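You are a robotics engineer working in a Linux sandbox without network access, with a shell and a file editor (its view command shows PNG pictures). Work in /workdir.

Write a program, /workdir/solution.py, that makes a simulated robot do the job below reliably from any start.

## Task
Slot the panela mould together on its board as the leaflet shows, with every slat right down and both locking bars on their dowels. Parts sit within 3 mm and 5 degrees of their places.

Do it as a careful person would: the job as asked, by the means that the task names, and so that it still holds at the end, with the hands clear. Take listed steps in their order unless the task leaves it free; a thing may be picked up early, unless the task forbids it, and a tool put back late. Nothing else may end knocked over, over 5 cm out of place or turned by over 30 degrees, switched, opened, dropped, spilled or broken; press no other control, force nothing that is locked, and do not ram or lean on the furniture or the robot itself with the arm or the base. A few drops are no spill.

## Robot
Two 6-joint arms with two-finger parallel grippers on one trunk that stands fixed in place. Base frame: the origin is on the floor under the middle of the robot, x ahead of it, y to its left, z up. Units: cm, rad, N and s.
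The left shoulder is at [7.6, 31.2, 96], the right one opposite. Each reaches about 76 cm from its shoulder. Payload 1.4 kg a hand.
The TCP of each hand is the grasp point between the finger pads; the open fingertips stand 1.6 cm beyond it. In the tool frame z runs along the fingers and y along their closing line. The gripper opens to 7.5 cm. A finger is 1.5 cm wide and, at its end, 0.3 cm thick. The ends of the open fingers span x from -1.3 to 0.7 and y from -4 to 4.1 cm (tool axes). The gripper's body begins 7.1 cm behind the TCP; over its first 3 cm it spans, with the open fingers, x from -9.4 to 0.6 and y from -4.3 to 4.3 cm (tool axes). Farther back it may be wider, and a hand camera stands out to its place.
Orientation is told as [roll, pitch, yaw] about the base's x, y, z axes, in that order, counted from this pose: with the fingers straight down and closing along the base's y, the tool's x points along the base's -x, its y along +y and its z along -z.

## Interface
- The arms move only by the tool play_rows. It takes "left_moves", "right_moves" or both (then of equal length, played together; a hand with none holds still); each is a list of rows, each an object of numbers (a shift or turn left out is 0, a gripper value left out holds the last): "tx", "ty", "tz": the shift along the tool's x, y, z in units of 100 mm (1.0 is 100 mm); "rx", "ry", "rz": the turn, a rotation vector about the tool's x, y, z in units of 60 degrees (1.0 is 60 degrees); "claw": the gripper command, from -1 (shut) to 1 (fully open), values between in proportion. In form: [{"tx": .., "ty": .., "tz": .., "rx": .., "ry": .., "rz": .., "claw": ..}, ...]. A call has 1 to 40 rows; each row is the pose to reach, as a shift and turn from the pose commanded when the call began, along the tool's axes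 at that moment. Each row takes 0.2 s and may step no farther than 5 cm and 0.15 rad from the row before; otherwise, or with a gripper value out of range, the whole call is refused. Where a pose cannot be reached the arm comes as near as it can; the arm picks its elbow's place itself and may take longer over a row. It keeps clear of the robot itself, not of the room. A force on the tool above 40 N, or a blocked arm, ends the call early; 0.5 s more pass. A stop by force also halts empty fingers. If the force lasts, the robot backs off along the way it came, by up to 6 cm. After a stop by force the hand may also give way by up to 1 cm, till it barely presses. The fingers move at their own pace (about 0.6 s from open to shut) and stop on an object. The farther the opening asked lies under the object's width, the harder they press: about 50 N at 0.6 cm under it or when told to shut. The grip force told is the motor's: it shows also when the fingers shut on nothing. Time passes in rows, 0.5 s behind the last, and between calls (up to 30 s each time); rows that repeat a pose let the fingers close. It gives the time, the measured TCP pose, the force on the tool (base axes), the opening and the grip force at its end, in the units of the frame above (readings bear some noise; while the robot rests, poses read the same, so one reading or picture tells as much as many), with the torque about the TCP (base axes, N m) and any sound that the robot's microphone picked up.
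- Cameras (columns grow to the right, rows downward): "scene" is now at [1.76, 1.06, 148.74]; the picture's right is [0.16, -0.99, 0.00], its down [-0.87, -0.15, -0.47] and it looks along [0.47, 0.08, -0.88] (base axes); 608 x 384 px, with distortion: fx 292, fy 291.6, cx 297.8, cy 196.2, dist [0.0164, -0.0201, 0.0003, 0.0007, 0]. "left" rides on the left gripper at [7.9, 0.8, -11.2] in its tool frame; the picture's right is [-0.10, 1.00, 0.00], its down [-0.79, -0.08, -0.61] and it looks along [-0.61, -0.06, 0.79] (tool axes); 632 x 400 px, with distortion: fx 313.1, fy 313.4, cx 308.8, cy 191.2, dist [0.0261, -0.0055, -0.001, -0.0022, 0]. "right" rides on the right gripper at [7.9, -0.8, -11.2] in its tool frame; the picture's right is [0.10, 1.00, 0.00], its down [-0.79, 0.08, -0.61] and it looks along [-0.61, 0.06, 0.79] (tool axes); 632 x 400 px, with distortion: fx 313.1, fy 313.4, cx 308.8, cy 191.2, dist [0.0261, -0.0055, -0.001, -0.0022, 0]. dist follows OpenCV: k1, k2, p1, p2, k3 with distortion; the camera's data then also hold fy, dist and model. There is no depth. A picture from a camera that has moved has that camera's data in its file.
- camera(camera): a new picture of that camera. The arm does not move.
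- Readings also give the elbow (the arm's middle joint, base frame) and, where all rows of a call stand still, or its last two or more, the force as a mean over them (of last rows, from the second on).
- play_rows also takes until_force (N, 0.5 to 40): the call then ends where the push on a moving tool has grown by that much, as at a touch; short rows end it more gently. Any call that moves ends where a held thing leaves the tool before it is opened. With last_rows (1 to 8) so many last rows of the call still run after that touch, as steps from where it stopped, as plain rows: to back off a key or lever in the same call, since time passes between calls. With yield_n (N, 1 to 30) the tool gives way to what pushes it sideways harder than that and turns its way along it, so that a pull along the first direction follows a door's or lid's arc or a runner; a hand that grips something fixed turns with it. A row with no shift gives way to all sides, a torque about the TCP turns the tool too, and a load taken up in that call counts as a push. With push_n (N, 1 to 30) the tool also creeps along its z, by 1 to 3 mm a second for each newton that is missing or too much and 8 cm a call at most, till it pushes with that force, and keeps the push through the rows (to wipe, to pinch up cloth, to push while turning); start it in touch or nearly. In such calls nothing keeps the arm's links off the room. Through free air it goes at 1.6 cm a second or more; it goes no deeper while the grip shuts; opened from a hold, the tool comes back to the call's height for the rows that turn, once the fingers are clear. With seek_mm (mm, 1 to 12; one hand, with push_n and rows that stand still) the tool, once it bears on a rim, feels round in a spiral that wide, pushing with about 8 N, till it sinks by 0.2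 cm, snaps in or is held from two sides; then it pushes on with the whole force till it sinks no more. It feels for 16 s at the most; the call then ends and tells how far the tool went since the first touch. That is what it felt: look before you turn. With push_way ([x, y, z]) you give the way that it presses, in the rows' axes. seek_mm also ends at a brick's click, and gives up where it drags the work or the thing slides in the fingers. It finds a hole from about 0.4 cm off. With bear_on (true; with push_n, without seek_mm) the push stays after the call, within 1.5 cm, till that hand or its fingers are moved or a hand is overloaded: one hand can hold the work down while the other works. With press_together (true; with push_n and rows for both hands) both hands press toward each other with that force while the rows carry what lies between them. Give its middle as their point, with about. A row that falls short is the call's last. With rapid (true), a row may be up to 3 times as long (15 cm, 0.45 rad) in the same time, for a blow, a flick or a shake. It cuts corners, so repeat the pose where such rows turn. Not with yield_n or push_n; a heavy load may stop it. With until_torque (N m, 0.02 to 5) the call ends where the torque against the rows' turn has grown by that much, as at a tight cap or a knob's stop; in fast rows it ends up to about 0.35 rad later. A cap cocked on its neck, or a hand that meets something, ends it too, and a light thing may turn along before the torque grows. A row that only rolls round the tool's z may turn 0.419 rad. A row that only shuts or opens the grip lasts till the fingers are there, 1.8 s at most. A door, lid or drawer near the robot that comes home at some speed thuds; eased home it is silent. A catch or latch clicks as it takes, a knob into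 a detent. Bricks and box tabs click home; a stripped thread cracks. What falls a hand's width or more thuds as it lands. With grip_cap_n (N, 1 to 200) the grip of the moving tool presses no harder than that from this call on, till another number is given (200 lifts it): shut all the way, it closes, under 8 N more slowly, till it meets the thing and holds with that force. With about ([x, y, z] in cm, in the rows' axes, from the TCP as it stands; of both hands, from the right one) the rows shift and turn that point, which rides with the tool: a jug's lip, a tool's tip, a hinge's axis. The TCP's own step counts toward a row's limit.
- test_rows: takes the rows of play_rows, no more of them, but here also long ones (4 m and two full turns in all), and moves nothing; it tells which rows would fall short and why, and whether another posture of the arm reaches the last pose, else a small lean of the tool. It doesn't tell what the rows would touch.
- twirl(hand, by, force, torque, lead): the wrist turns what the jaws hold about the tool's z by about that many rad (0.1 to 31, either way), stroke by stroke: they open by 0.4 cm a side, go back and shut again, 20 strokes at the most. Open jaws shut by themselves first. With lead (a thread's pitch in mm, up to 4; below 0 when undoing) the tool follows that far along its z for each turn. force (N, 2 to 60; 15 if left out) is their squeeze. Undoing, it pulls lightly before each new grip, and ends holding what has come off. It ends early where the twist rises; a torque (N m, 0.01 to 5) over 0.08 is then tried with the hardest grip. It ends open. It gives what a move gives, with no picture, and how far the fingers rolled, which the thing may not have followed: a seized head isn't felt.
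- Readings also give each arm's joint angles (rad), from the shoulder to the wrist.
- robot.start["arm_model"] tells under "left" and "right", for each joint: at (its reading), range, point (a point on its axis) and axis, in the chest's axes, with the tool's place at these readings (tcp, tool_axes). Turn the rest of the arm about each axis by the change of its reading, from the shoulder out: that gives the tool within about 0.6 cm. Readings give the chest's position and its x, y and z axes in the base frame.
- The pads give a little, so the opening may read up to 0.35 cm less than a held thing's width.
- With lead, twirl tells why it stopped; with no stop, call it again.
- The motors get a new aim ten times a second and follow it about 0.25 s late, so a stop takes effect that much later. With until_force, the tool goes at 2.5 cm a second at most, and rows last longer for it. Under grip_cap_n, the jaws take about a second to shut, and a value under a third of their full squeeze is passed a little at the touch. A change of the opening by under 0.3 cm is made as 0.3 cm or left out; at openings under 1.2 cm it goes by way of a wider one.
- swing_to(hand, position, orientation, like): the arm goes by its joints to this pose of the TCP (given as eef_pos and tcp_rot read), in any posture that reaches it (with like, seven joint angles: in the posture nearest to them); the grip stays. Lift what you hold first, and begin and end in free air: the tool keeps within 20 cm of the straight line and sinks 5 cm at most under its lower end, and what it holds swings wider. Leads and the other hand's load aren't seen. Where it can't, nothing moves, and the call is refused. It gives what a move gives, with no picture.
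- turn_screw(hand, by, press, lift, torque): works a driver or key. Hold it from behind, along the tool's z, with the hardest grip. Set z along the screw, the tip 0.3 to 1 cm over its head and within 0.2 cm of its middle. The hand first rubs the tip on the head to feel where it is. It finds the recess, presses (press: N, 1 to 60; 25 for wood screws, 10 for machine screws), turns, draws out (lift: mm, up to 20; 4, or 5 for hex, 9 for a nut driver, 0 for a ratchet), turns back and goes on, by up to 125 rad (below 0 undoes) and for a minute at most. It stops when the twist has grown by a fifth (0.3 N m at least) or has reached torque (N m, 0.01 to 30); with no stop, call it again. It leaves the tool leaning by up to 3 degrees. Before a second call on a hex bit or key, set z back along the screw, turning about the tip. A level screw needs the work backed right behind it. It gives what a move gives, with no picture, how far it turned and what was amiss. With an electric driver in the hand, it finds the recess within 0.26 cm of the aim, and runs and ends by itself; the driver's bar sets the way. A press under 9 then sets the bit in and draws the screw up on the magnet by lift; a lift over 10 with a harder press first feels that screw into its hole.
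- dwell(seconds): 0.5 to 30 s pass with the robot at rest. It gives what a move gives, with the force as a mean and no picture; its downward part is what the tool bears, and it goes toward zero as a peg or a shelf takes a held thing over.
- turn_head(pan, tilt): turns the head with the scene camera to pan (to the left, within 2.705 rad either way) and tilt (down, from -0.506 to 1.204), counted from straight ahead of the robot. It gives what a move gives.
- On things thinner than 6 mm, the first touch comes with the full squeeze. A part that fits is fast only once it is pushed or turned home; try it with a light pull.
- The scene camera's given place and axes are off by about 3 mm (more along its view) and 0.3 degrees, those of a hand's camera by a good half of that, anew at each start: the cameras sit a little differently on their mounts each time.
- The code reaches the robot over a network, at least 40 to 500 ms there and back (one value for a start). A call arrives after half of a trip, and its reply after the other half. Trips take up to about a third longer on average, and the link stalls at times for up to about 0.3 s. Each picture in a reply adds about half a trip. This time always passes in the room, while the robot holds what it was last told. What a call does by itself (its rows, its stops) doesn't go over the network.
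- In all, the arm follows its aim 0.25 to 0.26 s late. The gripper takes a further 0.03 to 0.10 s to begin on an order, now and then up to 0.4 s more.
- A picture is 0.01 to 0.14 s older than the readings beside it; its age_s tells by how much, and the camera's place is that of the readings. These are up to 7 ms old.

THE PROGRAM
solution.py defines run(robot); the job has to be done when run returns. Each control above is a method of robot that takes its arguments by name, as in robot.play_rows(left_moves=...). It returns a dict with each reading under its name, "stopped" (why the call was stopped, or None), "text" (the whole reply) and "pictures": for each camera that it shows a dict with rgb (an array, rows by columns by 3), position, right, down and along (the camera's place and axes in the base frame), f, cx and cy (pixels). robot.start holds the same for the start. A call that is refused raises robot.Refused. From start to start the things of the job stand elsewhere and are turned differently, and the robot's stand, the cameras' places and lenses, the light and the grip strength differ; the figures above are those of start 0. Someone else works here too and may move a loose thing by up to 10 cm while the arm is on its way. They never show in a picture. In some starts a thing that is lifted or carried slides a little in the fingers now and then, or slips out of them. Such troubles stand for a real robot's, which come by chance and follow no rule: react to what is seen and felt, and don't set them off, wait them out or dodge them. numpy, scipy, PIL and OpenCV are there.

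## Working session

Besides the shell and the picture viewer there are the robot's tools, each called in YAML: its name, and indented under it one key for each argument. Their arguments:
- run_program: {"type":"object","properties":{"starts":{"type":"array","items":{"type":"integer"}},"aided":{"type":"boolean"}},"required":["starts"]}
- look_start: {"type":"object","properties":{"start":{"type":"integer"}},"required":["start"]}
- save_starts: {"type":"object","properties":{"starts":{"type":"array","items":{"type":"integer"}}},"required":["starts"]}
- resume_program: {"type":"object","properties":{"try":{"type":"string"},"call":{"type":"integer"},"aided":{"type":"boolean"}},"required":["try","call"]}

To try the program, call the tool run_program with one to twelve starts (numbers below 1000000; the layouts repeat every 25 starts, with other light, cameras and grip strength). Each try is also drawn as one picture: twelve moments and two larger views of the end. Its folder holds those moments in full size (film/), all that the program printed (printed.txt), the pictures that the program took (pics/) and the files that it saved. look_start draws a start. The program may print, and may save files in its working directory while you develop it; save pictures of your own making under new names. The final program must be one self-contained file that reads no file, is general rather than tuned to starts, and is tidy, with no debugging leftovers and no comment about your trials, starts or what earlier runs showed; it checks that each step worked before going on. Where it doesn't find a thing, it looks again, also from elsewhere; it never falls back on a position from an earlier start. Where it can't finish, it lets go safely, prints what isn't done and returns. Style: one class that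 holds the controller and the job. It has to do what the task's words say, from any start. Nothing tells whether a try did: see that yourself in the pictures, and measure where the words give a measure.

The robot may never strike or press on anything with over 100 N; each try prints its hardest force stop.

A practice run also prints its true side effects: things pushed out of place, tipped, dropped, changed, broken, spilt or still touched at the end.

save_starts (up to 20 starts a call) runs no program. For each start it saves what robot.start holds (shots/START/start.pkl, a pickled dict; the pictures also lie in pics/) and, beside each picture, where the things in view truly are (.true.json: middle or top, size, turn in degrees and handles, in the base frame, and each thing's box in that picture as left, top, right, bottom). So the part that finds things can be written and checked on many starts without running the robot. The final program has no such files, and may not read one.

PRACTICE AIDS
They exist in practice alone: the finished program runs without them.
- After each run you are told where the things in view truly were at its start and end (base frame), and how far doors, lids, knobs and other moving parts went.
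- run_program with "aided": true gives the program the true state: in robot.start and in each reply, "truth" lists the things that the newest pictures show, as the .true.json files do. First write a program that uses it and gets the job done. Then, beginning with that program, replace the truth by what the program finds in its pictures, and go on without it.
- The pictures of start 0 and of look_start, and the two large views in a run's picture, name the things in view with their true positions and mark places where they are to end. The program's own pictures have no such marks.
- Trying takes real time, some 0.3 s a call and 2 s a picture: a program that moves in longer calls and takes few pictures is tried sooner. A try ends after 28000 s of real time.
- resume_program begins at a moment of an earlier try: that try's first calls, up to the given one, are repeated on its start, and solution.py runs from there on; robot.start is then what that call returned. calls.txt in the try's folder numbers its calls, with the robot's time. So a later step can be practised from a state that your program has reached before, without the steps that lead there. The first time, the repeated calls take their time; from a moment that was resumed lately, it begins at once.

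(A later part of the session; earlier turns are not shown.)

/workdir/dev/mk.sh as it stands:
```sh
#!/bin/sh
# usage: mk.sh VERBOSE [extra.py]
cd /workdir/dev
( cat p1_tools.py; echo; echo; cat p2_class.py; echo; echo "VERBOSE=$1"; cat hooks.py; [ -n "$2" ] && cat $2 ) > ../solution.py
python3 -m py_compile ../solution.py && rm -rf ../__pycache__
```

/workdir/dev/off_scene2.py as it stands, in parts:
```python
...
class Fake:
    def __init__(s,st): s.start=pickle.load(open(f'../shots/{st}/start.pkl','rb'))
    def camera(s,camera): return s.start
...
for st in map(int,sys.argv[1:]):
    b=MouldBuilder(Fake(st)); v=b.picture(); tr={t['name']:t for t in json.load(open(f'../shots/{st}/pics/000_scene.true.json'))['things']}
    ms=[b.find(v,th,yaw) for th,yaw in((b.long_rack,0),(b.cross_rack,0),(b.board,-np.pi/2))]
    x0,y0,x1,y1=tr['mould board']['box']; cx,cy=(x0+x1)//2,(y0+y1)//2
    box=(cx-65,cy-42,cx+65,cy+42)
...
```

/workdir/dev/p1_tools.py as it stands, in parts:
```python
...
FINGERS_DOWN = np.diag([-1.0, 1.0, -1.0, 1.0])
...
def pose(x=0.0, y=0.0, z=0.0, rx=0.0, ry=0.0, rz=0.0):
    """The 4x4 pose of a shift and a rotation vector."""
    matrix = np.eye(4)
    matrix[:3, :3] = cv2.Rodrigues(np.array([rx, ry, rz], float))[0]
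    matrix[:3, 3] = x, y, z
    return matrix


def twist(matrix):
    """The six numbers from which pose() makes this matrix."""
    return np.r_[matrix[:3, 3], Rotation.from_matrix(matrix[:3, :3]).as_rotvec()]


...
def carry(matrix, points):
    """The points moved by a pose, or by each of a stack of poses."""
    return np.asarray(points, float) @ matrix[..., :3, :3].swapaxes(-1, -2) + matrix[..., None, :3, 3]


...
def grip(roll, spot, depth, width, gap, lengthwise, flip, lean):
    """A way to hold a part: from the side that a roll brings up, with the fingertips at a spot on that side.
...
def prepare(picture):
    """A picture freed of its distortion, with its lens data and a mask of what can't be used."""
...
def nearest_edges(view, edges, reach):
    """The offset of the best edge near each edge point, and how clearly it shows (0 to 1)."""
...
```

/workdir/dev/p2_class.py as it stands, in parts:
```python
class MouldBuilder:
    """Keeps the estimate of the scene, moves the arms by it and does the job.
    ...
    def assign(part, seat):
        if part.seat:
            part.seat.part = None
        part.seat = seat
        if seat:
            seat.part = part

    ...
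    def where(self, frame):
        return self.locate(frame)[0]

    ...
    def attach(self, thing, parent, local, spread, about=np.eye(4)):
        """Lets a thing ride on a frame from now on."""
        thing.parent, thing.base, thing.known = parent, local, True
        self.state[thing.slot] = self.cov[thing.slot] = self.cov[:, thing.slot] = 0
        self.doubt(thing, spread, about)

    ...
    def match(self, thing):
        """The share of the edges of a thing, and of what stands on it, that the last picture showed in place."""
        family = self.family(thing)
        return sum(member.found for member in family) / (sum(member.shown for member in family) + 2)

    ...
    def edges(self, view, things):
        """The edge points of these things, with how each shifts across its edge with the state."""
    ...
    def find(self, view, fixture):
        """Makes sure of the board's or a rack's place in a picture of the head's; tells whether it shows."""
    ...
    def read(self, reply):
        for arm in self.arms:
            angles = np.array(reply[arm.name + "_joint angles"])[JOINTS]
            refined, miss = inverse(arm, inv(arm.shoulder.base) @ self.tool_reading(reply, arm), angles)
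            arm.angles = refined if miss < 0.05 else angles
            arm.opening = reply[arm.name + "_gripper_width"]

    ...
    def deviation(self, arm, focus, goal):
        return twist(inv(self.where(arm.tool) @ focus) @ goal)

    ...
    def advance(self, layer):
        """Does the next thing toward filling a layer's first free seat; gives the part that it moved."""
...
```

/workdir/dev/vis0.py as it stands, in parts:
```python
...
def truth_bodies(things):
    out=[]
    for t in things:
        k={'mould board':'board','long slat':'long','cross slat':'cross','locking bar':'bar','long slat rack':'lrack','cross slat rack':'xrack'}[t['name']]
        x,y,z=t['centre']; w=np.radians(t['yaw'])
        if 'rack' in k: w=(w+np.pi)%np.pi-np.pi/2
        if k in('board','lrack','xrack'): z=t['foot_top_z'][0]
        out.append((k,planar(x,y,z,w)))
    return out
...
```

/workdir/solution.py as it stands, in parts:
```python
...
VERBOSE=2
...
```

```bash
cd /workdir/dev; cat > hooks.py <<'EOF'


# ================= development hooks =================
import pickle, time, traceback, sys
np.set_printoptions(precision=2, suppress=True, linewidth=220)
class Spy:
    def __init__(s, robot):
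        s.r=robot; s.start=robot.start; s.Refused=robot.Refused; s.n=0; s.truth=robot.start.get('truth'); s.last=robot.start; s.calls=[]; s.seen={}; s.pic=None; s.events=[]
    def __getattr__(s,k):
        f=getattr(s.r,k)
        def g(**kw):
            s.n+=1
            try: r=f(**kw)
            except s.Refused as e:
                s.n-=1; print(f'   #{s.n} REFUSED',k,e); s.events.append(f'#{s.n}refused'); raise
            if k=='camera': s.pic=r['pictures'][kw['camera']]; s.truth=r.get('truth')
            else: s.last=r
            s.calls.append((s.n,k,kw,{a:b for a,b in r.items() if a not in('pictures',)}))
            for t in r.get('truth') or []:
                if 'rack' in t['name'] or 'board' in t['name']:
                    o=s.seen.get(t['name']); c=np.r_[t['centre'][:2],t['yaw']/10]
                    if o is None or norm(c-o)>0.35:
                        s.seen[t['name']]=c
                        if o is not None: print(f'   #{s.n} MOVED',t['name'],o,c); s.events.append(f'#{s.n}moved {t["name"]} {norm(c-o):.1f}')
            if r.get('stopped'): print(f'   #{s.n} STOPPED',r['stopped']); s.events.append(f'#{s.n}stop:'+r['stopped'][:25])
            return r
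        return g
def deg(t): return np.r_[t[:3],np.degrees(t[3:])]
TRUE={'board':'mould board','long rack':'long slat rack','cross rack':'cross slat rack'}
class Dev(MouldBuilder):
    def __init__(s,robot):
        s.snaps=[]; s.tag=''
        super().__init__(Spy(robot))
    def snapshot(s):
        return pickle.dumps({k:v for k,v in s.__dict__.items() if k not in('robot','snaps')})
    def true_of(s,th):
        c=[t for t in (s.robot.truth or []) if t['name']==TRUE.get(th.name,th.name)]
        w=s.where(th)[:3,3]
        return min(c,key=lambda t:norm(np.array(t['centre'])[:2]-w[:2])) if c else None
    def close_snap(s):
        if s.snaps and 'after' not in s.snaps[-1]:
            sn=s.snaps[-1]; sn['after']=s.snapshot()
            if VERBOSE: print(f'  [{len(s.snaps)-1}] #{sn["n"]} t={sn["t"]:.0f} {(sn["arm"] or "head")[0]} {sn["where"][0]}<{sn["where"][1]}',' '.join(f'{t.name[0]}{t.name.split()[-1][0]}{t.found/(t.shown+2):.2f}/{t.shown:.0f}' for t in s.things if t.shown>3 and t.known),f'cpu{time.process_time()-sn["cpu"]:.1f}')
    def picture(s,arm=None):
        s.close_snap()
        view=super().picture(arm)
        p=dict(s.robot.pic); p['rgb']=cv2.imencode('.png',p['rgb'])[1]
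        f=sys._getframe(1); names=[]
        while f and len(names)<4:
            if f.f_code.co_name not in names[-1:]: names.append(f.f_code.co_name)
            f=f.f_back
        s.snaps.append(dict(n=s.robot.n,before=s.snapshot(),pic=p,hidden=np.packbits(view.hidden),arm=arm and arm.name,truth=s.robot.truth,where=names,t=s.robot.last['t'],cpu=time.process_time()))
        return view
    def play(s,arm,aims):
        s.close_snap(); return super().play(arm,aims)
    def settle(s,arm,focus,goal,weights,tolerance,tries):
        n=s.robot.n; e0=s.deviation(arm,focus,goal); r=super().settle(arm,focus,goal,weights,tolerance,tries)
        if VERBOSE>1: print(f'     settle #{n}+{s.robot.n-n}',deg(e0),'->',deg(s.deviation(arm,focus,goal)),r)
        return r
    def regroup(s,part):
        s.robot.events.append(f'#{s.robot.n}regroup {part.name}:{str(sys.exc_info()[1])[:40]}'); return super().regroup(part)
    def note(s,tag,part=None,*args):
        if tag in('pressed','released','over'):
            seat,place=args
            rel=deg(twist(inv(s.where(seat.fixture)@place)@s.where(part))); tb,tp=s.true_of(seat.fixture),s.true_of(part); tr=''
            if tb and tp:
                B=pose(*tb['centre'][:2],tb['foot_top_z'][0],rz=np.radians(tb['yaw']+(0 if seat.fixture is s.board else 90))); tr=carry(inv(B@place),tp['centre']); tr=f"true {tr} yaw {tp['yaw']-tb['yaw']} tilt {tp['tilt']}"
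            print(f'   {tag} #{s.robot.n}',rel,f'm{s.match(part):.2f}/{part.shown:.0f}',tr)
        elif tag=='plan':
            p=args[0]; e=p.end
            print(f'== #{s.robot.n} t={s.robot.last["t"]:.0f} {part.name} by {p.arm.name} to {e.seat.fixture.name}',deg(twist(e.place))[[0,1,5]],'grip',deg(twist(p.grip.tool@FINGERS_DOWN)),f'cost {p.cost:.2f}', 'HANDOVER' if p.meeting is not None else '')
        elif tag=='hunt':
            t=s.true_of(part); w=s.where(part)
            print(f'   hunt #{s.robot.n}',part.name,np.array(args),w[:3,3],np.degrees(Rotation.from_matrix(w[:3,:3]).as_euler('xyz')),t and (t['centre'],t['yaw'],t['tilt']))
        else:
            print(f'   {tag} #{s.robot.n}',getattr(part,'name',part),*[round(a,2) if isinstance(a,float) else a for a in args])
            if tag in('mismatch','blocked'): s.robot.events.append(f'#{s.robot.n}{tag}')
def run(robot):
    d=DEV[-1](robot)
    t0=time.time()
    try: d.run()
    except Exception: traceback.print_exc(file=sys.stdout); d.robot.events.append('CRASH '+traceback.format_exc()[-200:])
    d.close_snap()
    print(' '*2000); print('real',round(time.time()-t0),'t',round(d.robot.last['t']),'calls',d.robot.n,'pics',len(d.snaps),'seated',[sum(s.part is not None for s in l.seats) for l in d.layers],'; '.join(d.robot.events)[:700])
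    pickle.dump(dict(snaps=d.snaps,calls=d.robot.calls,start={k:v for k,v in robot.start.items()},end=d.snapshot()),open('log.pkl','wb'))
DEV=[Dev]
EOF
cat > ov.py <<'EOF'
def overlay(b, view, scale=2, rot=False, things=None):
    """draw the expected edges on the undistorted picture"""
    im=np.clip(view.colour-12,0,255).astype(np.uint8)[:,:,::-1]
    im=(255*(im/255.)**0.75).astype(np.uint8)
    im=cv2.resize(im,None,fx=scale,fy=scale,interpolation=cv2.INTER_CUBIC)
    hid=cv2.resize(view.hidden,None,fx=scale,fy=scale,interpolation=cv2.INTER_NEAREST)>0
    im[hid]=(im[hid]*0.7).astype(np.uint8)
    things=[t for t in b.things if t.known] if things is None else things
    e=b.edges(view,things) if things else None
    if e and len(e.owner):
        off,clear=nearest_edges(view,e,2.5)
        for p,o,c,w in zip(e.pixels,off,clear,e.sure):
            q=((p+0.5)*scale-0.5)
            col=(0,255,0) if abs(o)<1.1 and c>0.3 else ((0,0,255) if c>0.3 else (255,255,0))
            cv2.circle(im,(int(q[0]*16),int(q[1]*16)),14*scale//2+4,col,-1,cv2.LINE_AA,4)
    return im[::-1,::-1].copy() if rot else im
EOF
cat > rp.py <<'EOF'
"""offline replay helpers"""
import sys,pickle,json,time,glob
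exec(open('/workdir/dev/p1_tools.py').read()+open('/workdir/dev/p2_class.py').read()+open('/workdir/dev/ov.py').read())
np.set_printoptions(precision=2,suppress=True,linewidth=220)
def deg(t): return np.r_[t[:3],np.degrees(t[3:])]
def load(run):
    return pickle.load(open(glob.glob(f'/workdir/runs/{run}*/log.pkl')[0],'rb'))
def thaw(blob):
    b=MouldBuilder.__new__(MouldBuilder); b.__dict__.update(pickle.loads(blob)); return b
def restore(sn,after=False):
    b=thaw(sn['after' if after else 'before'])
    p=dict(sn['pic']); p['rgb']=cv2.imdecode(p['rgb'],1)
    v=prepare(p); v.hidden=np.unpackbits(sn['hidden']).reshape(v.hidden.shape)
    arm=next((a for a in b.arms if a.name==sn['arm']),None)
    v.frame,v.mount=(arm.wrist,arm.mount) if arm else (b.head,np.eye(4))
    return b,v,arm
def sheet(ims,cols,out='/workdir/pics/o.png'):
    h=max(i.shape[0] for i in ims); w=max(i.shape[1] for i in ims)
    ims=[np.pad(i,((0,h-i.shape[0]),(0,w-i.shape[1]),(0,0))) for i in ims]
    while len(ims)%cols: ims.append(np.zeros_like(ims[0]))
    cv2.imwrite(out,np.vstack([np.hstack(ims[i:i+cols]) for i in range(0,len(ims),cols)]))
if sys.argv[0].endswith('rp.py'):
    # rp.py run scale cols idx[b|n]...   b: before the fit, n: no overlay
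    L=load(sys.argv[1]); sc=float(sys.argv[2]); ims=[]
    for a in sys.argv[4:]:
        i=int(a.rstrip('bn')); b,v,arm=restore(L['snaps'][i],a[-1]!='b')
        im=overlay(b,v,2,arm is not None,[] if a[-1]=='n' else None)
        im=cv2.resize(im,None,fx=sc/2,fy=sc/2,interpolation=cv2.INTER_AREA)
        cv2.putText(im,f"{a} {L['snaps'][i]['where'][:2]}",(5,15),0,0.5,(0,255,255),1); ims.append(im)
    sheet(ims,int(sys.argv[3]))
EOF
cat > off_scene.py <<'EOF'
exec(open('rp.py').read())
class Fake:
    def __init__(s,st): s.start=pickle.load(open(f'../shots/{st}/start.pkl','rb'))
    def camera(s,camera): return s.start
def setup(st,quiet=False):
    b=MouldBuilder(Fake(st)); v=b.picture(); tr={t['name']:t for t in json.load(open(f'../shots/{st}/pics/000_scene.true.json'))['things']}; t0=time.time(); print(st,end=' ')
    ms=[(b.find(v,th),b.match(th)) for th in(b.long_rack,b.cross_rack,b.board)]
    for m,(th,yaw,n) in zip(ms,((b.long_rack,90,'long slat rack'),(b.cross_rack,90,'cross slat rack'),(b.board,0,'mould board'))):
        w=twist(b.where(th))
        if not quiet: print(m[0],round(m[1],2),np.r_[w[:2]-tr[n]['centre'][:2],np.degrees(w[5])-tr[n]['yaw']-yaw],end=' | ')
    print(round(w[2],2),round(time.time()-t0,1))
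    return b
if sys.argv[0].endswith('off_scene.py'):
  for st in [int(a) for a in sys.argv[1:] if a[0]!='-']:
    b=setup(st)
    if '-p' in sys.argv:
        def carry_out(part,p,seat):
            print('   ',part.name,p.arm.name,'->',p.end.seat.fixture.name,deg(twist(p.end.place))[[0,1,5]],'grip',deg(twist(p.grip.tool@FINGERS_DOWN))[[0,3,4,5]],f'cost {p.cost:.2f}','HAND' if p.meeting is not None else '','wait' if p.end.seat is not seat else '',round(time.time()-t0,1))
            b.assign(part,p.end.seat); b.attach(part,p.end.seat.fixture,p.end.place,np.zeros(6)); p.end.seat.waiting=p.end.seat is not seat
        b.carry_out=carry_out
        for _ in range(25):
            layer=next((l for l in b.layers if not all(s.part for s in l.seats)),None); t0=time.time()
            if not layer: break
            try: b.advance(layer)
            except RuntimeError as e: print('FAIL',e); break
EOF
python3 off_scene.py 0 3 -p
```

```text
0 True 0.75 [ 0.14  0.33 -0.16] | True 0.92 [0.44 0.25 0.64] | True 0.85 [0.04 0.26 0.29] | 74.68 6.5
    long slat left -> board [0.  6.2 0. ] grip [ -2.7   19.61 -19.61  88.44] cost 0.73   1.1
    long slat left -> board [0. 0. 0.] grip [ -2.7   15.69 -15.69  89.  ] cost 0.27   1.2
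    long slat left -> board [  0.   -6.2 180. ] grip [ -2.7  -15.69 -15.69 -89.  ] cost 0.27   1.2
    cross slat right -> board [ 5.4  0.  90. ] grip [ -2.83   0.   -30.     0.  ] cost 3.14  wait 5.8
    cross slat left -> board [-10.8   0.   90. ] grip [ -3.38   0.   -20.     0.  ] cost 0.31   1.2
    cross slat right -> board [ 5.4  0.  90. ] grip [ -2.83   0.   -30.     0.  ] cost 3.06  wait 6.1
    cross slat left -> board [-5.4  0.  90. ] grip [ -2.58   0.   -20.     0.  ] cost 0.23   1.2
    cross slat right -> board [ 0.  0. 90.] grip [ -3.87   0.   -40.     0.  ] cost 1.41   1.2
    cross slat right -> board [ 5.4  0.  90. ] grip [ -2.83   0.   -30.     0.  ] cost 0.82   1.2
    cross slat right -> board [10.8  0.  90. ] grip [ -3.63   0.   -30.     0.  ] cost 1.28   1.1
    locking bar left -> board [13.1  0.  90. ] grip [ -0.66   0.   -35.     0.  ] cost 0.88   1.2
    locking bar left -> board [-13.1   0.   90. ] grip [ -0.28   0.   -20.     0.  ] cost 0.01   1.2
3 True 0.7 [-0.18  0.12  0.26] | True 0.92 [0.19 0.1  0.11] | True 0.87 [-0.17  0.06  0.83] | 74.42 6.7
    long slat left -> board [  0.    6.2 180. ] grip [ -2.7  -31.3  -31.3  -85.99] cost 1.76   1.2
    long slat left -> board [0. 0. 0.] grip [ -2.7   15.69 -15.69  89.  ] cost 0.75   1.1
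    long slat left -> board [  0.   -6.2 180. ] grip [ -2.7  -15.69 -15.69 -89.  ] cost 0.28   1.2
    cross slat right -> board [ 0.  0. 90.] grip [ -3.87   0.   -40.     0.  ] cost 3.94  wait 5.6
    cross slat left -> board [-10.8   0.   90. ] grip [ -3.51   0.   -25.     0.  ] cost 0.57   1.1
    cross slat right -> board [-5.4  0.  90. ] grip [ -3.98   0.   -45.     0.  ] cost 3.07   5.7
    cross slat right -> board [ 0.  0. 90.] grip [ -3.87   0.   -40.     0.  ] cost 1.37   1.2
    cross slat right -> board [ 5.4  0.  90. ] grip [ -3.63   0.   -30.     0.  ] cost 0.98   1.2
    cross slat right -> board [10.8  0.  90. ] grip [ -3.63   0.   -30.     0.  ] cost 1.28   1.1
    locking bar left -> board [13.1  0.  90. ] grip [ -2.88   0.   -45.     0.  ] cost 2.63   3.5
    locking bar left -> board [-13.1   0.   90. ] grip [ -0.28   0.   -20.     0.  ] cost 0.00   1.3
```

```bash
cd /workdir/dev; cat > plans.py <<'EOF'
exec(open('off_scene.py').read())
import io,contextlib
for st in map(int,sys.argv[1:]):
    with contextlib.redirect_stdout(io.StringIO()): b=setup(st,True)
    out=[]
    def carry_out(part,p,seat):
        out.append(f"{p.arm.name[0]}{'' if p.end.seat is seat else 'W' if p.end.seat.fixture is b.board else 'R'}{'H' if p.meeting is not None else ''}{p.cost:.1f}")
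        b.assign(part,p.end.seat); b.attach(part,p.end.seat.fixture,p.end.place,np.zeros(6)); p.end.seat.waiting=p.end.seat is not seat
    b.carry_out=carry_out
    for _ in range(25):
        layer=next((l for l in b.layers if not all(s.part for s in l.seats)),None)
        if not layer: break
        try: b.advance(layer)
        except RuntimeError as e: out.append('FAIL '+str(e)); break
    print(st,deg(twist(b.where(b.board)))[[0,1,5]].round(0),[round(b.match(t),2) for t in (b.long_rack,b.cross_rack,b.board)],' '.join(out),flush=True)
EOF
export OMP_NUM_THREADS=1; (python3 plans.py 0 1 2 4 5 6 7 8 9 > /tmp/a.txt 2>&1 &  python3 plans.py 10 11 12 13 14 15 16 17 18 19 > /tmp/b.txt 2>&1; wait); cat /tmp/a.txt /tmp/b.txt
```

```text
0 [ 53.  10. -89.] [np.float64(0.64), np.float64(0.8), np.float64(0.86)] l0.7 l0.3 l0.3 rW3.1 l0.3 rW3.1 l0.2 r1.4 r0.8 r1.3 l0.9 l0.0
1 [ 50.   8. -80.] [np.float64(0.63), np.float64(0.73), np.float64(0.85)] l0.3 l0.3 l0.3 l2.7 r1.2 r0.8 r0.3 r0.3 l1.1 l0.2
2 [ 52.   8. -89.] [np.float64(0.69), np.float64(0.78), np.float64(0.86)] l0.7 l0.3 l0.3 l2.8 r2.7 r1.1 r0.6 r1.3 l1.0 l0.0
4 [ 55.   7. -90.] [np.float64(0.66), np.float64(0.84), np.float64(0.87)] l1.1 l0.3 l0.3 rW3.3 l0.5 rW3.3 l0.5 r1.3 r0.8 r1.3 l1.2 l0.0
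5 [ 57.   9. -88.] [np.float64(0.69), np.float64(0.84), np.float64(0.88)] l1.2 l0.5 l0.3 rW3.8 l0.6 rW3.8 l0.6 r2.4 r1.2 r1.3 l1.5 l0.2
6 [ 56.   9. -87.] [np.float64(0.65), np.float64(0.77), np.float64(0.91)] l1.1 l0.3 l0.3 l1.5 rW3.6 l0.5 r2.1 r1.1 r0.7 l1.3 l0.0
7 [ 56.   8. -90.] [np.float64(0.65), np.float64(0.79), np.float64(0.87)] l1.1 l0.4 l0.3 rW3.6 l0.6 rW3.6 l0.5 r2.0 r1.1 r1.3 l1.3 l0.0
8 [ 52.   3. -92.] [np.float64(0.71), np.float64(0.8), np.float64(0.82)] l1.1 l0.6 l0.4 rW2.8 l0.5 r1.2 r0.5 r0.2 r0.8 l1.4 l0.0
9 [ 52.   9. -87.] [np.float64(0.64), np.float64(0.75), np.float64(0.86)] l0.6 l0.3 l0.3 l2.8 rW3.0 l0.2 r1.3 r0.7 r1.3 l0.9 l0.2
10 [ 57.  10. -89.] [np.float64(0.71), np.float64(0.78), np.float64(0.9)] l1.9 l0.7 l0.3 l4.0 rW3.8 l0.5 r2.7 r1.3 r0.8 l1.2 l0.0
11 [ 59.   8. -87.] [np.float64(0.47), np.float64(0.77), np.float64(0.88)] l1.4 l0.8 l0.3 l3.9 rW4.3 l1.0 r2.4 r1.3 r1.3 l2.8 l0.0
12 [ 55.   8. -87.] [np.float64(0.69), np.float64(0.74), np.float64(0.85)] l1.1 l0.3 l0.3 rW3.5 l0.6 rW3.4 l0.5 r1.4 r0.9 r0.7 l1.4 l0.0
13 [ 56.   8. -90.] [np.float64(0.63), np.float64(0.85), np.float64(0.85)] l1.1 l0.3 l0.3 rW3.6 l0.6 rW3.5 l0.5 r1.7 r1.0 r1.3 l1.2 l0.0
14 [ 56.   9. -85.] [np.float64(0.63), np.float64(0.79), np.float64(0.87)] l1.1 l0.3 l0.3 rW3.6 l0.6 rW3.6 l0.6 r1.6 r1.0 r1.3 l1.7 l0.5
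15 [ 53.   9. -86.] [np.float64(0.65), np.float64(0.8), np.float64(0.88)] l0.7 l0.3 l0.3 l2.8 rW3.0 l0.2 r1.3 r0.8 r1.3 l1.0 l0.0
16 [ 59.   9. -89.] [np.float64(0.66), np.float64(0.84), np.float64(0.86)] l1.4 l0.8 l0.3 rW4.3 l1.4 rW4.2 l0.9 r3.1 r1.4 r0.9 l2.3 l0.1
17 [ 57.   7. -92.] [np.float64(0.65), np.float64(0.79), np.float64(0.85)] l1.3 l0.5 l0.3 rW3.7 l1.1 rW3.7 l1.1 r1.8 r1.0 r0.6 l1.5 l0.0
18 [ 57.   8. -89.] [np.float64(0.7), np.float64(0.81), np.float64(0.91)] l1.1 l0.5 l0.3 l1.4 l3.3 r1.8 r1.0 r0.6 l1.4 l0.0
19 [ 58.   8. -91.] [np.float64(0.73), np.float64(0.8), np.float64(0.86)] l1.3 l0.6 l0.3 rW4.0 l0.8 rW4.0 l0.8 r2.5 r1.2 r1.3 l2.0 l0.1
```

```bash
cd /workdir/dev; ./mk.sh 1
```

```text
(no output)
```

run_program:
  starts: [1,2,3,4]
  aided: true

```text
start 1: the program ran to its end; ended at 1671 s after 1128 calls; force stops 0; side effects: gv cross0 on the floor; picture: runs/007_start1/film.png
truly, at the start (base frame, cm): mould board middle [50.3, 7.7, 78.4], turned -80.0 degrees; long slat middle [56.1, 40.3, 77.3], turned -4.0 degrees; long slat middle [55.8, 35.8, 77.3], turned -4.0 degrees; long slat middle [55.5, 31.3, 77.3], turned -4.0 degrees; cross slat middle [50.3, -15.6, 77.3], turned -2.0 degrees; cross slat middle [50.2, -20.1, 77.3], turned -2.0 degrees; cross slat middle [50.1, -24.6, 77.3], turned -2.0 degrees; cross slat middle [50.0, -29.1, 77.3], turned -2.0 degrees; cross slat middle [49.8, -33.6, 77.3], turned -2.0 degrees; locking bar middle [56.6, 49.3, 76.8], turned -4.0 degrees; locking bar middle [56.4, 44.8, 76.8], turned -4.0 degrees; cross slat rack middle [50.1, -24.6, 75.4], turned -92.0 degrees; long slat rack middle [56.1, 40.3, 75.4], turned -94.0 degrees
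truly, at the end (base frame, cm): mould board middle [50.5, 8.0, 78.4], turned -80.0 degrees; long slat middle [56.6, 9.1, 78.3], turned -80.0 degrees; long slat middle [50.5, 8.1, 78.3], turned -80.0 degrees; long slat middle [44.4, 7.0, 78.3], turned -80.0 degrees; cross slat middle [48.7, 18.7, 78.3], turned 9.0 degrees; cross slat middle [49.6, 13.4, 78.3], turned 10.0 degrees; cross slat middle [50.5, 8.0, 78.3], turned 9.0 degrees; cross slat middle [51.5, 2.8, 78.3], turned 10.0 degrees; locking bar middle [56.6, 49.3, 76.8], turned -4.0 degrees; locking bar middle [56.4, 44.8, 76.8], turned -4.0 degrees; long slat rack middle [56.1, 40.3, 75.4], turned -94.0 degrees; cross slat rack middle [50.1, -24.6, 75.4], turned -92.0 degrees
                                                                                                                                                                                                                                                                                                                                                                                                                                                                                                                                                                                                                                                                                                                                                                                                                                                                                                                                                                                                                                                                                                                                                                                                                                                                                                                                                                                                                                                                                                                                                                                                                                                                                                                 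                                                                                               
real 2568 t 1671 calls 1128 pics 167 seated [3, 3, 0] #72blocked; #223blocked; #276blocked; #327blocked; #351blocked; #355regroup cross slat:a cross slat does not go into its place; #421blocked; #472blocked; #523blocked; #574blocked; #576regroup cross slat:a cross slat does not go into its place; #641blocked; #692blocked; #743blocked; #746moved mould board 0.4; #794blocked; #796regroup cross slat:a cross slat does not go into its place; #857blocked; #880blocked; #1005blocked; #1020blocked; #1028regroup cross slat:a cross slat is not right down in its pl; #1057mismatch; #1057regroup cross slat:a cross slat is not where it was; #1069mismatch; #1069regroup cross slat:a cross slat is not where it was; #1096regroup cross slat:the fingers missed a cr

start 2: the program ran to its end; ended at 2015 s after 1185 calls; force stops 0; side effects: none; picture: runs/007_start2/film.png
truly, at the start (base frame, cm): mould board middle [53.0, 8.3, 78.4], turned -90.0 degrees; long slat middle [52.5, 38.9, 77.3], turned 5.0 degrees; long slat middle [52.8, 34.4, 77.3], turned 5.0 degrees; long slat middle [53.2, 29.9, 77.3], turned 5.0 degrees; cross slat middle [52.8, -14.3, 77.3], turned -4.0 degrees; cross slat middle [52.5, -18.8, 77.3], turned -4.0 degrees; cross slat middle [52.1, -23.3, 77.3], turned -4.0 degrees; cross slat middle [51.8, -27.8, 77.3], turned -4.0 degrees; cross slat middle [51.4, -32.3, 77.3], turned -4.0 degrees; locking bar middle [51.7, 47.8, 76.8], turned 5.0 degrees; locking bar middle [52.1, 43.3, 76.8], turned 5.0 degrees; long slat rack middle [52.5, 38.9, 75.4], turned -85.0 degrees; cross slat rack middle [52.1, -23.3, 75.4], turned -94.0 degrees
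truly, at the end (base frame, cm): mould board middle [53.2, 8.5, 78.4], turned -90.0 degrees; long slat middle [59.4, 8.6, 78.3], turned -90.0 degrees; long slat middle [53.2, 8.6, 78.3], turned -90.0 degrees; long slat middle [47.0, 8.5, 78.3], turned -90.0 degrees; cross slat middle [53.1, 19.3, 78.3], turned 0.0 degrees; cross slat middle [53.2, 13.9, 78.3], turned 1.0 degrees; cross slat middle [53.2, 8.5, 78.3], turned 0.0 degrees; cross slat middle [53.2, 3.1, 78.3], turned 0.0 degrees; cross slat middle [53.4, -2.2, 78.3], turned 0.0 degrees; locking bar middle [54.8, 44.5, 76.5], turned 3.0 degrees; locking bar middle [53.7, 42.3, 76.8], turned 3.0 degrees; long slat rack middle [54.1, 37.5, 75.4], turned -87.0 degrees; cross slat rack middle [52.1, -23.3, 75.4], turned -94.0 degrees
                                                                                                                                                                                                                                                                                                                                                                                                                                                                                                                                                                                                                                                                                                                                                                                                                                                                                                                                                                                                                                                                                                                                                                                                                                                                                                                                                                                                                                                                                                                                                                                                                                                           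                                                                                                                                                     
real 2435 t 2015 calls 1185 pics 221 seated [3, 5, 0] #95stop:stopped in row 9 (left ha; #95regroup long slat:a long slat slipped out of the fingers; #108moved long slat rack 1.1; #117moved long slat rack 1.5; #123regroup long slat:the fingers missed a long slat; #177blocked; #501blocked; #527regroup locking bar:the fingers missed a locking bar; #545regroup locking bar:the fingers missed a locking bar; #568regroup locking bar:the fingers missed a locking bar; #591regroup locking bar:the fingers missed a locking bar; #614regroup locking bar:the fingers missed a locking bar; #637regroup locking bar:the fingers missed a locking bar; #661regroup locking bar:the fingers missed a locking bar; #684regroup locking bar:the fingers missed a locking bar;

start 3: the program ran to its end; ended at 1053 s after 564 calls; force stops 0; side effects: none; picture: runs/007_start3/film.png
truly, at the start (base frame, cm): mould board middle [56.7, 7.6, 78.4], turned -84.0 degrees; long slat middle [54.9, 42.1, 77.3], turned 20.0 degrees; long slat middle [56.5, 37.8, 77.3], turned 20.0 degrees; long slat middle [58.0, 33.6, 77.3], turned 20.0 degrees; cross slat middle [50.6, -16.9, 77.3], turned 9.0 degrees; cross slat middle [51.3, -21.3, 77.3], turned 9.0 degrees; cross slat middle [52.0, -25.8, 77.3], turned 9.0 degrees; cross slat middle [52.7, -30.2, 77.3], turned 9.0 degrees; cross slat middle [53.4, -34.7, 77.3], turned 9.0 degrees; locking bar middle [51.9, 50.5, 76.8], turned 20.0 degrees; locking bar middle [53.4, 46.3, 76.8], turned 20.0 degrees; cross slat rack middle [52.0, -25.8, 75.4], turned -81.0 degrees; long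 slat rack middle [54.9, 42.1, 75.4], turned -70.0 degrees
truly, at the end (base frame, cm): mould board middle [56.8, 7.5, 78.4], turned -84.0 degrees; long slat middle [63.0, 8.3, 78.3], turned 97.0 degrees; long slat middle [56.8, 7.6, 78.3], turned -84.0 degrees; long slat middle [50.7, 6.8, 78.3], turned 97.0 degrees; cross slat middle [55.6, 18.3, 78.3], turned 6.0 degrees; cross slat middle [56.2, 12.9, 78.3], turned 6.0 degrees; cross slat middle [56.8, 7.6, 78.3], turned 7.0 degrees; cross slat middle [57.4, 2.2, 78.3], turned 7.0 degrees; cross slat middle [58.1, -3.1, 78.3], turned 7.0 degrees; locking bar middle [55.3, 20.6, 81.0], turned 7.0 degrees; locking bar middle [58.3, -5.5, 81.0], turned 7.0 degrees; long slat rack middle [54.9, 42.1, 75.4], turned -70.0 degrees; cross slat rack middle [52.0, -25.8, 75.4], turned -81.0 degrees
 [[0.18 0.12 0.  ]] yaw 91.0 tilt 0
Giving up: no cross slat can be brought to its place
  [94] #563 t=1040 r inspect<build lr0.72/47 bb0.64/51 ls0.88/60 ls0.91/65 ls0.95/70 cs0.77/35 cs0.79/36 cs0.72/31 cs0.62/27 cs0.50/26 lb0.64/30 lb0.76/37 cpu3.2
Not done: 1 of 5 cross slats are not in place.
                                                                                                                                                                                                                                                                                                                                                                                                                                                                                                                                                                                                                                                                                                                                                                                                                                                                                                                                                                                                                                                                                                                                                                                                                                                                                        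                                                                                                                                                                                                                                                                                                                                                                                                                                                                                                                                                                                                                                                                                                                                                                                        
real 1490 t 1052 calls 564 pics 95 seated [3, 4, 2] #71blocked; #85blocked; #119blocked; #334stop:stopped in row 8 (right h; #334regroup cross slat:a cross slat slipped out of the fingers; #410blocked

start 4: the program ran to its end; ended at 1145 s after 695 calls; force stops 0; side effects: none; picture: runs/007_start4/film.png
truly, at the start (base frame, cm): mould board middle [55.6, 7.0, 78.4], turned -90.0 degrees; long slat middle [55.3, 40.1, 77.3], turned 7.0 degrees; long slat middle [55.8, 35.6, 77.3], turned 7.0 degrees; long slat middle [56.4, 31.1, 77.3], turned 7.0 degrees; cross slat middle [57.6, -15.4, 77.3], turned -3.0 degrees; cross slat middle [57.3, -19.9, 77.3], turned -3.0 degrees; cross slat middle [57.1, -24.4, 77.3], turned -3.0 degrees; cross slat middle [56.8, -28.9, 77.3], turned -3.0 degrees; cross slat middle [56.6, -33.4, 77.3], turned -3.0 degrees; locking bar middle [54.2, 49.0, 76.8], turned 7.0 degrees; locking bar middle [54.7, 44.5, 76.8], turned 7.0 degrees; long slat rack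 middle [55.3, 40.1, 75.4], turned -83.0 degrees; cross slat rack middle [57.1, -24.4, 75.4], turned -93.0 degrees
truly, at the end (base frame, cm): mould board middle [55.7, 6.9, 78.4], turned -90.0 degrees; long slat middle [61.9, 7.0, 78.3], turned -90.0 degrees; long slat middle [55.7, 6.9, 78.3], turned -90.0 degrees; long slat middle [49.5, 6.8, 78.3], turned 90.0 degrees; cross slat middle [55.6, 17.7, 78.3], turned 0.0 degrees; cross slat middle [55.6, 12.3, 78.3], turned 0.0 degrees; cross slat middle [55.7, 6.9, 78.3], turned 1.0 degrees; cross slat middle [55.7, 1.6, 78.3], turned 1.0 degrees; cross slat middle [55.7, -3.9, 78.3], turned 1.0 degrees; locking bar middle [55.6, 20.0, 81.0], turned 0.0 degrees; locking bar middle [55.7, -6.2, 81.0], turned 1.0 degrees; long slat rack middle [55.3, 40.1, 75.4], turned -83.0 degrees; cross slat rack middle [57.1, -24.4, 75.4], turned -93.0 degrees
 hunt #694 cross slat [ 0.27 29.18] [31.85 34.35 76.96] [-23.36 -12.23  95.09] ([55.6, 17.7, 78.3], 0.0, 0)
Giving up: a cross slat is not to be seen
  [115] #694 t=1137 l recover<advance lr0.72/76 bb0.83/47 ls0.79/14 ls0.65/13 ls0.69/16 cs0.65/4 lb0.79/35 cpu3.3
Not done: 1 of 5 cross slats are not in place.
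                                                                                                                                                                                                                                                                                                                                                                                                                                                                                                                                                                                                                                                                                                                                                                                                                                                                                                                                                                                                                                                                                                                                                                                                                                                                                                                                                                                                                                                                                                                                                                                                                                                                                                                                                                                                                                                                                                                                                                                                                                                                                
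real 1662 t 1145 calls 695 pics 116 seated [3, 4, 2] #235blocked; #288blocked; #304blocked; #351mismatch; #351regroup cross slat:a cross slat is not where it was; #579blocked; #592blocked
```

```bash
cd /workdir/runs; grep -v '^  \[' 007_start1/printed.txt | cut -c1-170 | sed -n 14,62p
```

```text
   over #110 [ 0.08  0.13  2.15 -0.33  0.08 -0.38] m0.92/95 true [[ 0.08 -0.12  2.2 ]] yaw 0.0 tilt 1
   pressed #114 [ 0.    0.05 -0.01 -0.44 -0.04 -0.02] m0.88/99 true [[0.02 0.1  0.  ]] yaw 0.0 tilt 0
   released #119 [ 0.    0.04 -0.01 -0.06 -0.03  0.02] m0.93/127 true [[0.02 0.1  0.  ]] yaw 0.0 tilt 0
== #119 t=163 long slat by left to board [ 0.  -6.2  0. ] grip [ -2.7   -0.28   2.1   15.69 -15.69  89.  ] cost 0.27 
   grip #132 long slat 4.21 [-0.11  0.02  0.12]
   over #139 [ 0.04 -0.02  1.99 -0.28  0.05  0.28] m0.87/104 true [[0.02 0.   2.  ]] yaw 0.0 tilt 0
   pressed #144 [ 0.06 -0.02  0.01 -0.49 -0.03  0.02] m0.93/105 true [[0.02 0.   0.  ]] yaw 0.0 tilt 0
   released #149 [ 0.05 -0.02  0.    0.17 -0.01  0.02] m0.96/137 true [[ 0.12 -0.02  0.  ]] yaw 0.0 tilt 0
== #149 t=209 cross slat by right to board [-10.8   0.   90. ] grip [ -3.98   0.     1.84   0.   -45.     0.  ] cost 2.88 
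   grip #163 cross slat 0.9 [-0.01  0.09  0.15]
   over #217 [ 0.3  -0.16  3.13  2.25 -4.16  0.41] m0.64/30 true [[ 1.28 -0.06  2.  ]] yaw 90.0 tilt 4
   blocked #223 cross slat [2.61 3.48]
   pressed #225 [ 0.26 -0.15  3.31  2.04 -5.38  0.12] m0.62/29 true [[ 1.28 -0.06  2.  ]] yaw 90.0 tilt 4
   pressed #227 [ 0.23 -0.15  3.45  2.15 -6.38  0.13] m0.62/29 true [[ 1.28 -0.06  2.  ]] yaw 90.0 tilt 4
   over #270 [ 0.55 -0.13  3.02  1.28 -2.73 -0.32] m0.50/27 true [[ 1.6  -0.01  2.  ]] yaw 90.0 tilt 4
   blocked #276 cross slat [2.61 3.26]
   pressed #278 [ 0.62 -0.18  3.01  1.26 -2.95 -0.52] m0.64/32 true [[ 1.6  -0.01  2.  ]] yaw 90.0 tilt 4
   over #321 [ 0.64 -0.06  2.63  0.12 -0.77 -0.58] m0.72/38 true [[1.5 0.  2. ]] yaw 89.0 tilt 3
   blocked #327 cross slat [2.62 2.93]
   pressed #329 [ 0.64 -0.07  2.66 -1.09 -0.31 -0.46] m0.72/33 true [[1.4  0.02 2.  ]] yaw 89.0 tilt 2
   over #345 [ 0.26 -0.08  2.64 -0.22 -0.63 -0.19] m0.60/28 true [[ 0.99 -0.01  2.  ]] yaw 89.0 tilt 2
   blocked #351 cross slat [2.46 2.64]
   pressed #353 [ 0.4  -0.03  2.71 -1.2  -1.7  -0.16] m0.68/35 true [[1.1  0.07 2.  ]] yaw 89.0 tilt 1
   pressed #355 [ 0.45 -0.05  2.76 -1.06 -2.16 -0.27] m0.62/27 true [[ 1.19 -0.04  2.  ]] yaw 89.0 tilt 1
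Setback: a cross slat does not go into its place
   sync #356 right True [ -0.71 -28.65  63.12 -41.44  -7.19 -13.02]
== #361 t=466 cross slat by right to board [-10.8   0.   90. ] grip [ -3.98   0.     1.84   0.   -45.     0.  ] cost 2.87 
   over #415 [ 1.23  0.53  5.59  3.74 -5.81 -0.85] m0.47/34 true [[2.64 0.72 4.  ]] yaw 89.0 tilt 6
   blocked #421 cross slat [4.92 6.2 ]
   pressed #423 [ 1.35  0.56  5.48  4.11 -5.89 -0.86] m0.53/37 true [[2.84 0.68 4.  ]] yaw 89.0 tilt 7
   over #466 [ 1.67  0.62  5.38  4.67 -7.1  -1.32] m0.57/36 true [[2.95 0.76 4.  ]] yaw 89.0 tilt 8
   blocked #472 cross slat [4.61 6.12]
   pressed #474 [ 1.73  0.64  5.37  4.99 -7.42 -0.97] m0.57/36 true [[3.05 0.75 4.  ]] yaw 89.0 tilt 8
   over #517 [ 1.4   0.53  5.47  4.48 -5.76 -0.77] m0.64/37 true [[2.64 0.72 4.  ]] yaw 90.0 tilt 8
   blocked #523 cross slat [4.81 6.05]
   pressed #525 [ 1.48  0.63  5.39  4.29 -5.82 -0.55] m0.60/38 true [[2.76 0.8  4.  ]] yaw 89.0 tilt 8
   over #568 [ 1.47  0.66  5.24  4.72 -4.7  -0.68] m0.66/37 true [[2.76 0.8  4.  ]] yaw 89.0 tilt 8
   blocked #574 cross slat [4.66 5.75]
   pressed #576 [ 1.55  0.67  5.34  5.18 -5.99 -0.63] m0.63/38 true [[2.84 0.68 4.1 ]] yaw 89.0 tilt 8
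Setback: a cross slat does not go into its place
== #581 t=714 cross slat by right to board [-10.8   0.   90. ] grip [ -3.98   0.     1.84   0.   -45.     0.  ] cost 2.85 
   over #635 [ 0.87  0.61  5.4   2.33 -4.54 -0.36] m0.53/40 true [[2.62 0.62 4.  ]] yaw 89.0 tilt 6
   blocked #641 cross slat [4.94 5.98]
   pressed #643 [ 1.24  0.54  5.6   2.91 -6.31 -1.24] m0.67/38 true [[2.82 0.58 4.  ]] yaw 89.0 tilt 7
   over #686 [ 1.68  0.59  5.57  5.33 -8.19 -1.12] m0.62/37 true [[3.03 0.65 4.  ]] yaw 89.0 tilt 9
   blocked #692 cross slat [4.63 6.31]
   pressed #694 [ 1.76  0.59  5.48  5.47 -8.88 -0.99] m0.53/39 true [[3.15 0.73 4.  ]] yaw 89.0 tilt 9
   over #737 [ 1.38  0.45  5.77  5.91 -8.03 -0.84] m0.52/37 true [[2.74 0.7  4.  ]] yaw 89.0 tilt 10
   blocked #743 cross slat [4.84 6.54]
```

```bash
cd /workdir/runs; grep -n '' 007_start1/printed.txt | sed -n '/== #149/,/#227/p' | cut -c1-190; cd ../dev; python3 rp.py 007_start1 1.0 3 28 29 30 31 32 33
```

```text
46:== #149 t=209 cross slat by right to board [-10.8   0.   90. ] grip [ -3.98   0.     1.84   0.   -45.     0.  ] cost 2.88 
47:  [24] #149 t=209 l place<carry_out lr0.72/63 cr0.59/9 bb0.76/156 ls0.88/43 ls0.92/71 ls0.96/137 cs0.90/18 lb0.72/20 lb0.83/16 cpu6.7
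48:  [25] #152 t=227 r look<pick cr0.59/38 bb0.71/86 ls0.84/45 ls0.64/25 ls0.75/30 cs0.76/33 cs0.89/37 cs0.89/32 cs0.86/20 cs0.86/14 cpu0.9
49:  [26] #154 t=230 r look<pick cr0.63/63 bb0.72/101 ls0.79/32 ls0.64/21 ls0.85/23 cs0.85/54 cs0.91/50 cs0.92/34 cs0.87/15 cs0.66/11 cpu1.1
50:   grip #163 cross slat 0.9 [-0.01  0.09  0.15]
51:  [27] #167 t=251 r look<lower lr0.66/79 bb0.71/37 ls0.89/69 ls0.93/45 ls0.88/59 cs0.66/36 lb0.87/23 lb0.81/20 cpu0.7
52:  [28] #182 t=265 r look<lower lr0.71/68 bb0.51/45 ls0.78/52 ls0.84/30 ls0.90/46 cs0.60/29 lb0.63/18 lb0.29/14 cpu1.0
53:  [29] #191 t=273 r look<lower lr0.66/68 bb0.50/43 ls0.81/52 ls0.89/30 ls0.93/47 cs0.64/30 lb0.64/18 lb0.27/14 cpu1.1
54:  [30] #200 t=282 r look<lower lr0.69/68 bb0.53/44 ls0.81/52 ls0.88/30 ls0.90/46 cs0.63/30 lb0.61/18 lb0.20/14 cpu1.0
55:  [31] #209 t=290 r look<lower lr0.68/68 bb0.63/44 ls0.83/52 ls0.89/29 ls0.90/51 cs0.64/30 lb0.64/18 lb0.27/14 cpu1.0
56:   over #217 [ 0.3  -0.16  3.13  2.25 -4.16  0.41] m0.64/30 true [[ 1.28 -0.06  2.  ]] yaw 90.0 tilt 4
57:   blocked #223 cross slat [2.61 3.48]
58:   pressed #225 [ 0.26 -0.15  3.31  2.04 -5.38  0.12] m0.62/29 true [[ 1.28 -0.06  2.  ]] yaw 90.0 tilt 4
59:  [32] #225 t=308 r look<lower lr0.67/69 bb0.78/43 ls0.78/51 ls0.87/29 ls0.94/47 cs0.62/29 lb0.67/18 lb0.31/14 cpu0.6
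60:   pressed #227 [ 0.23 -0.15  3.45  2.15 -6.38  0.13] m0.62/29 true [[ 1.28 -0.06  2.  ]] yaw 90.0 tilt 4
```

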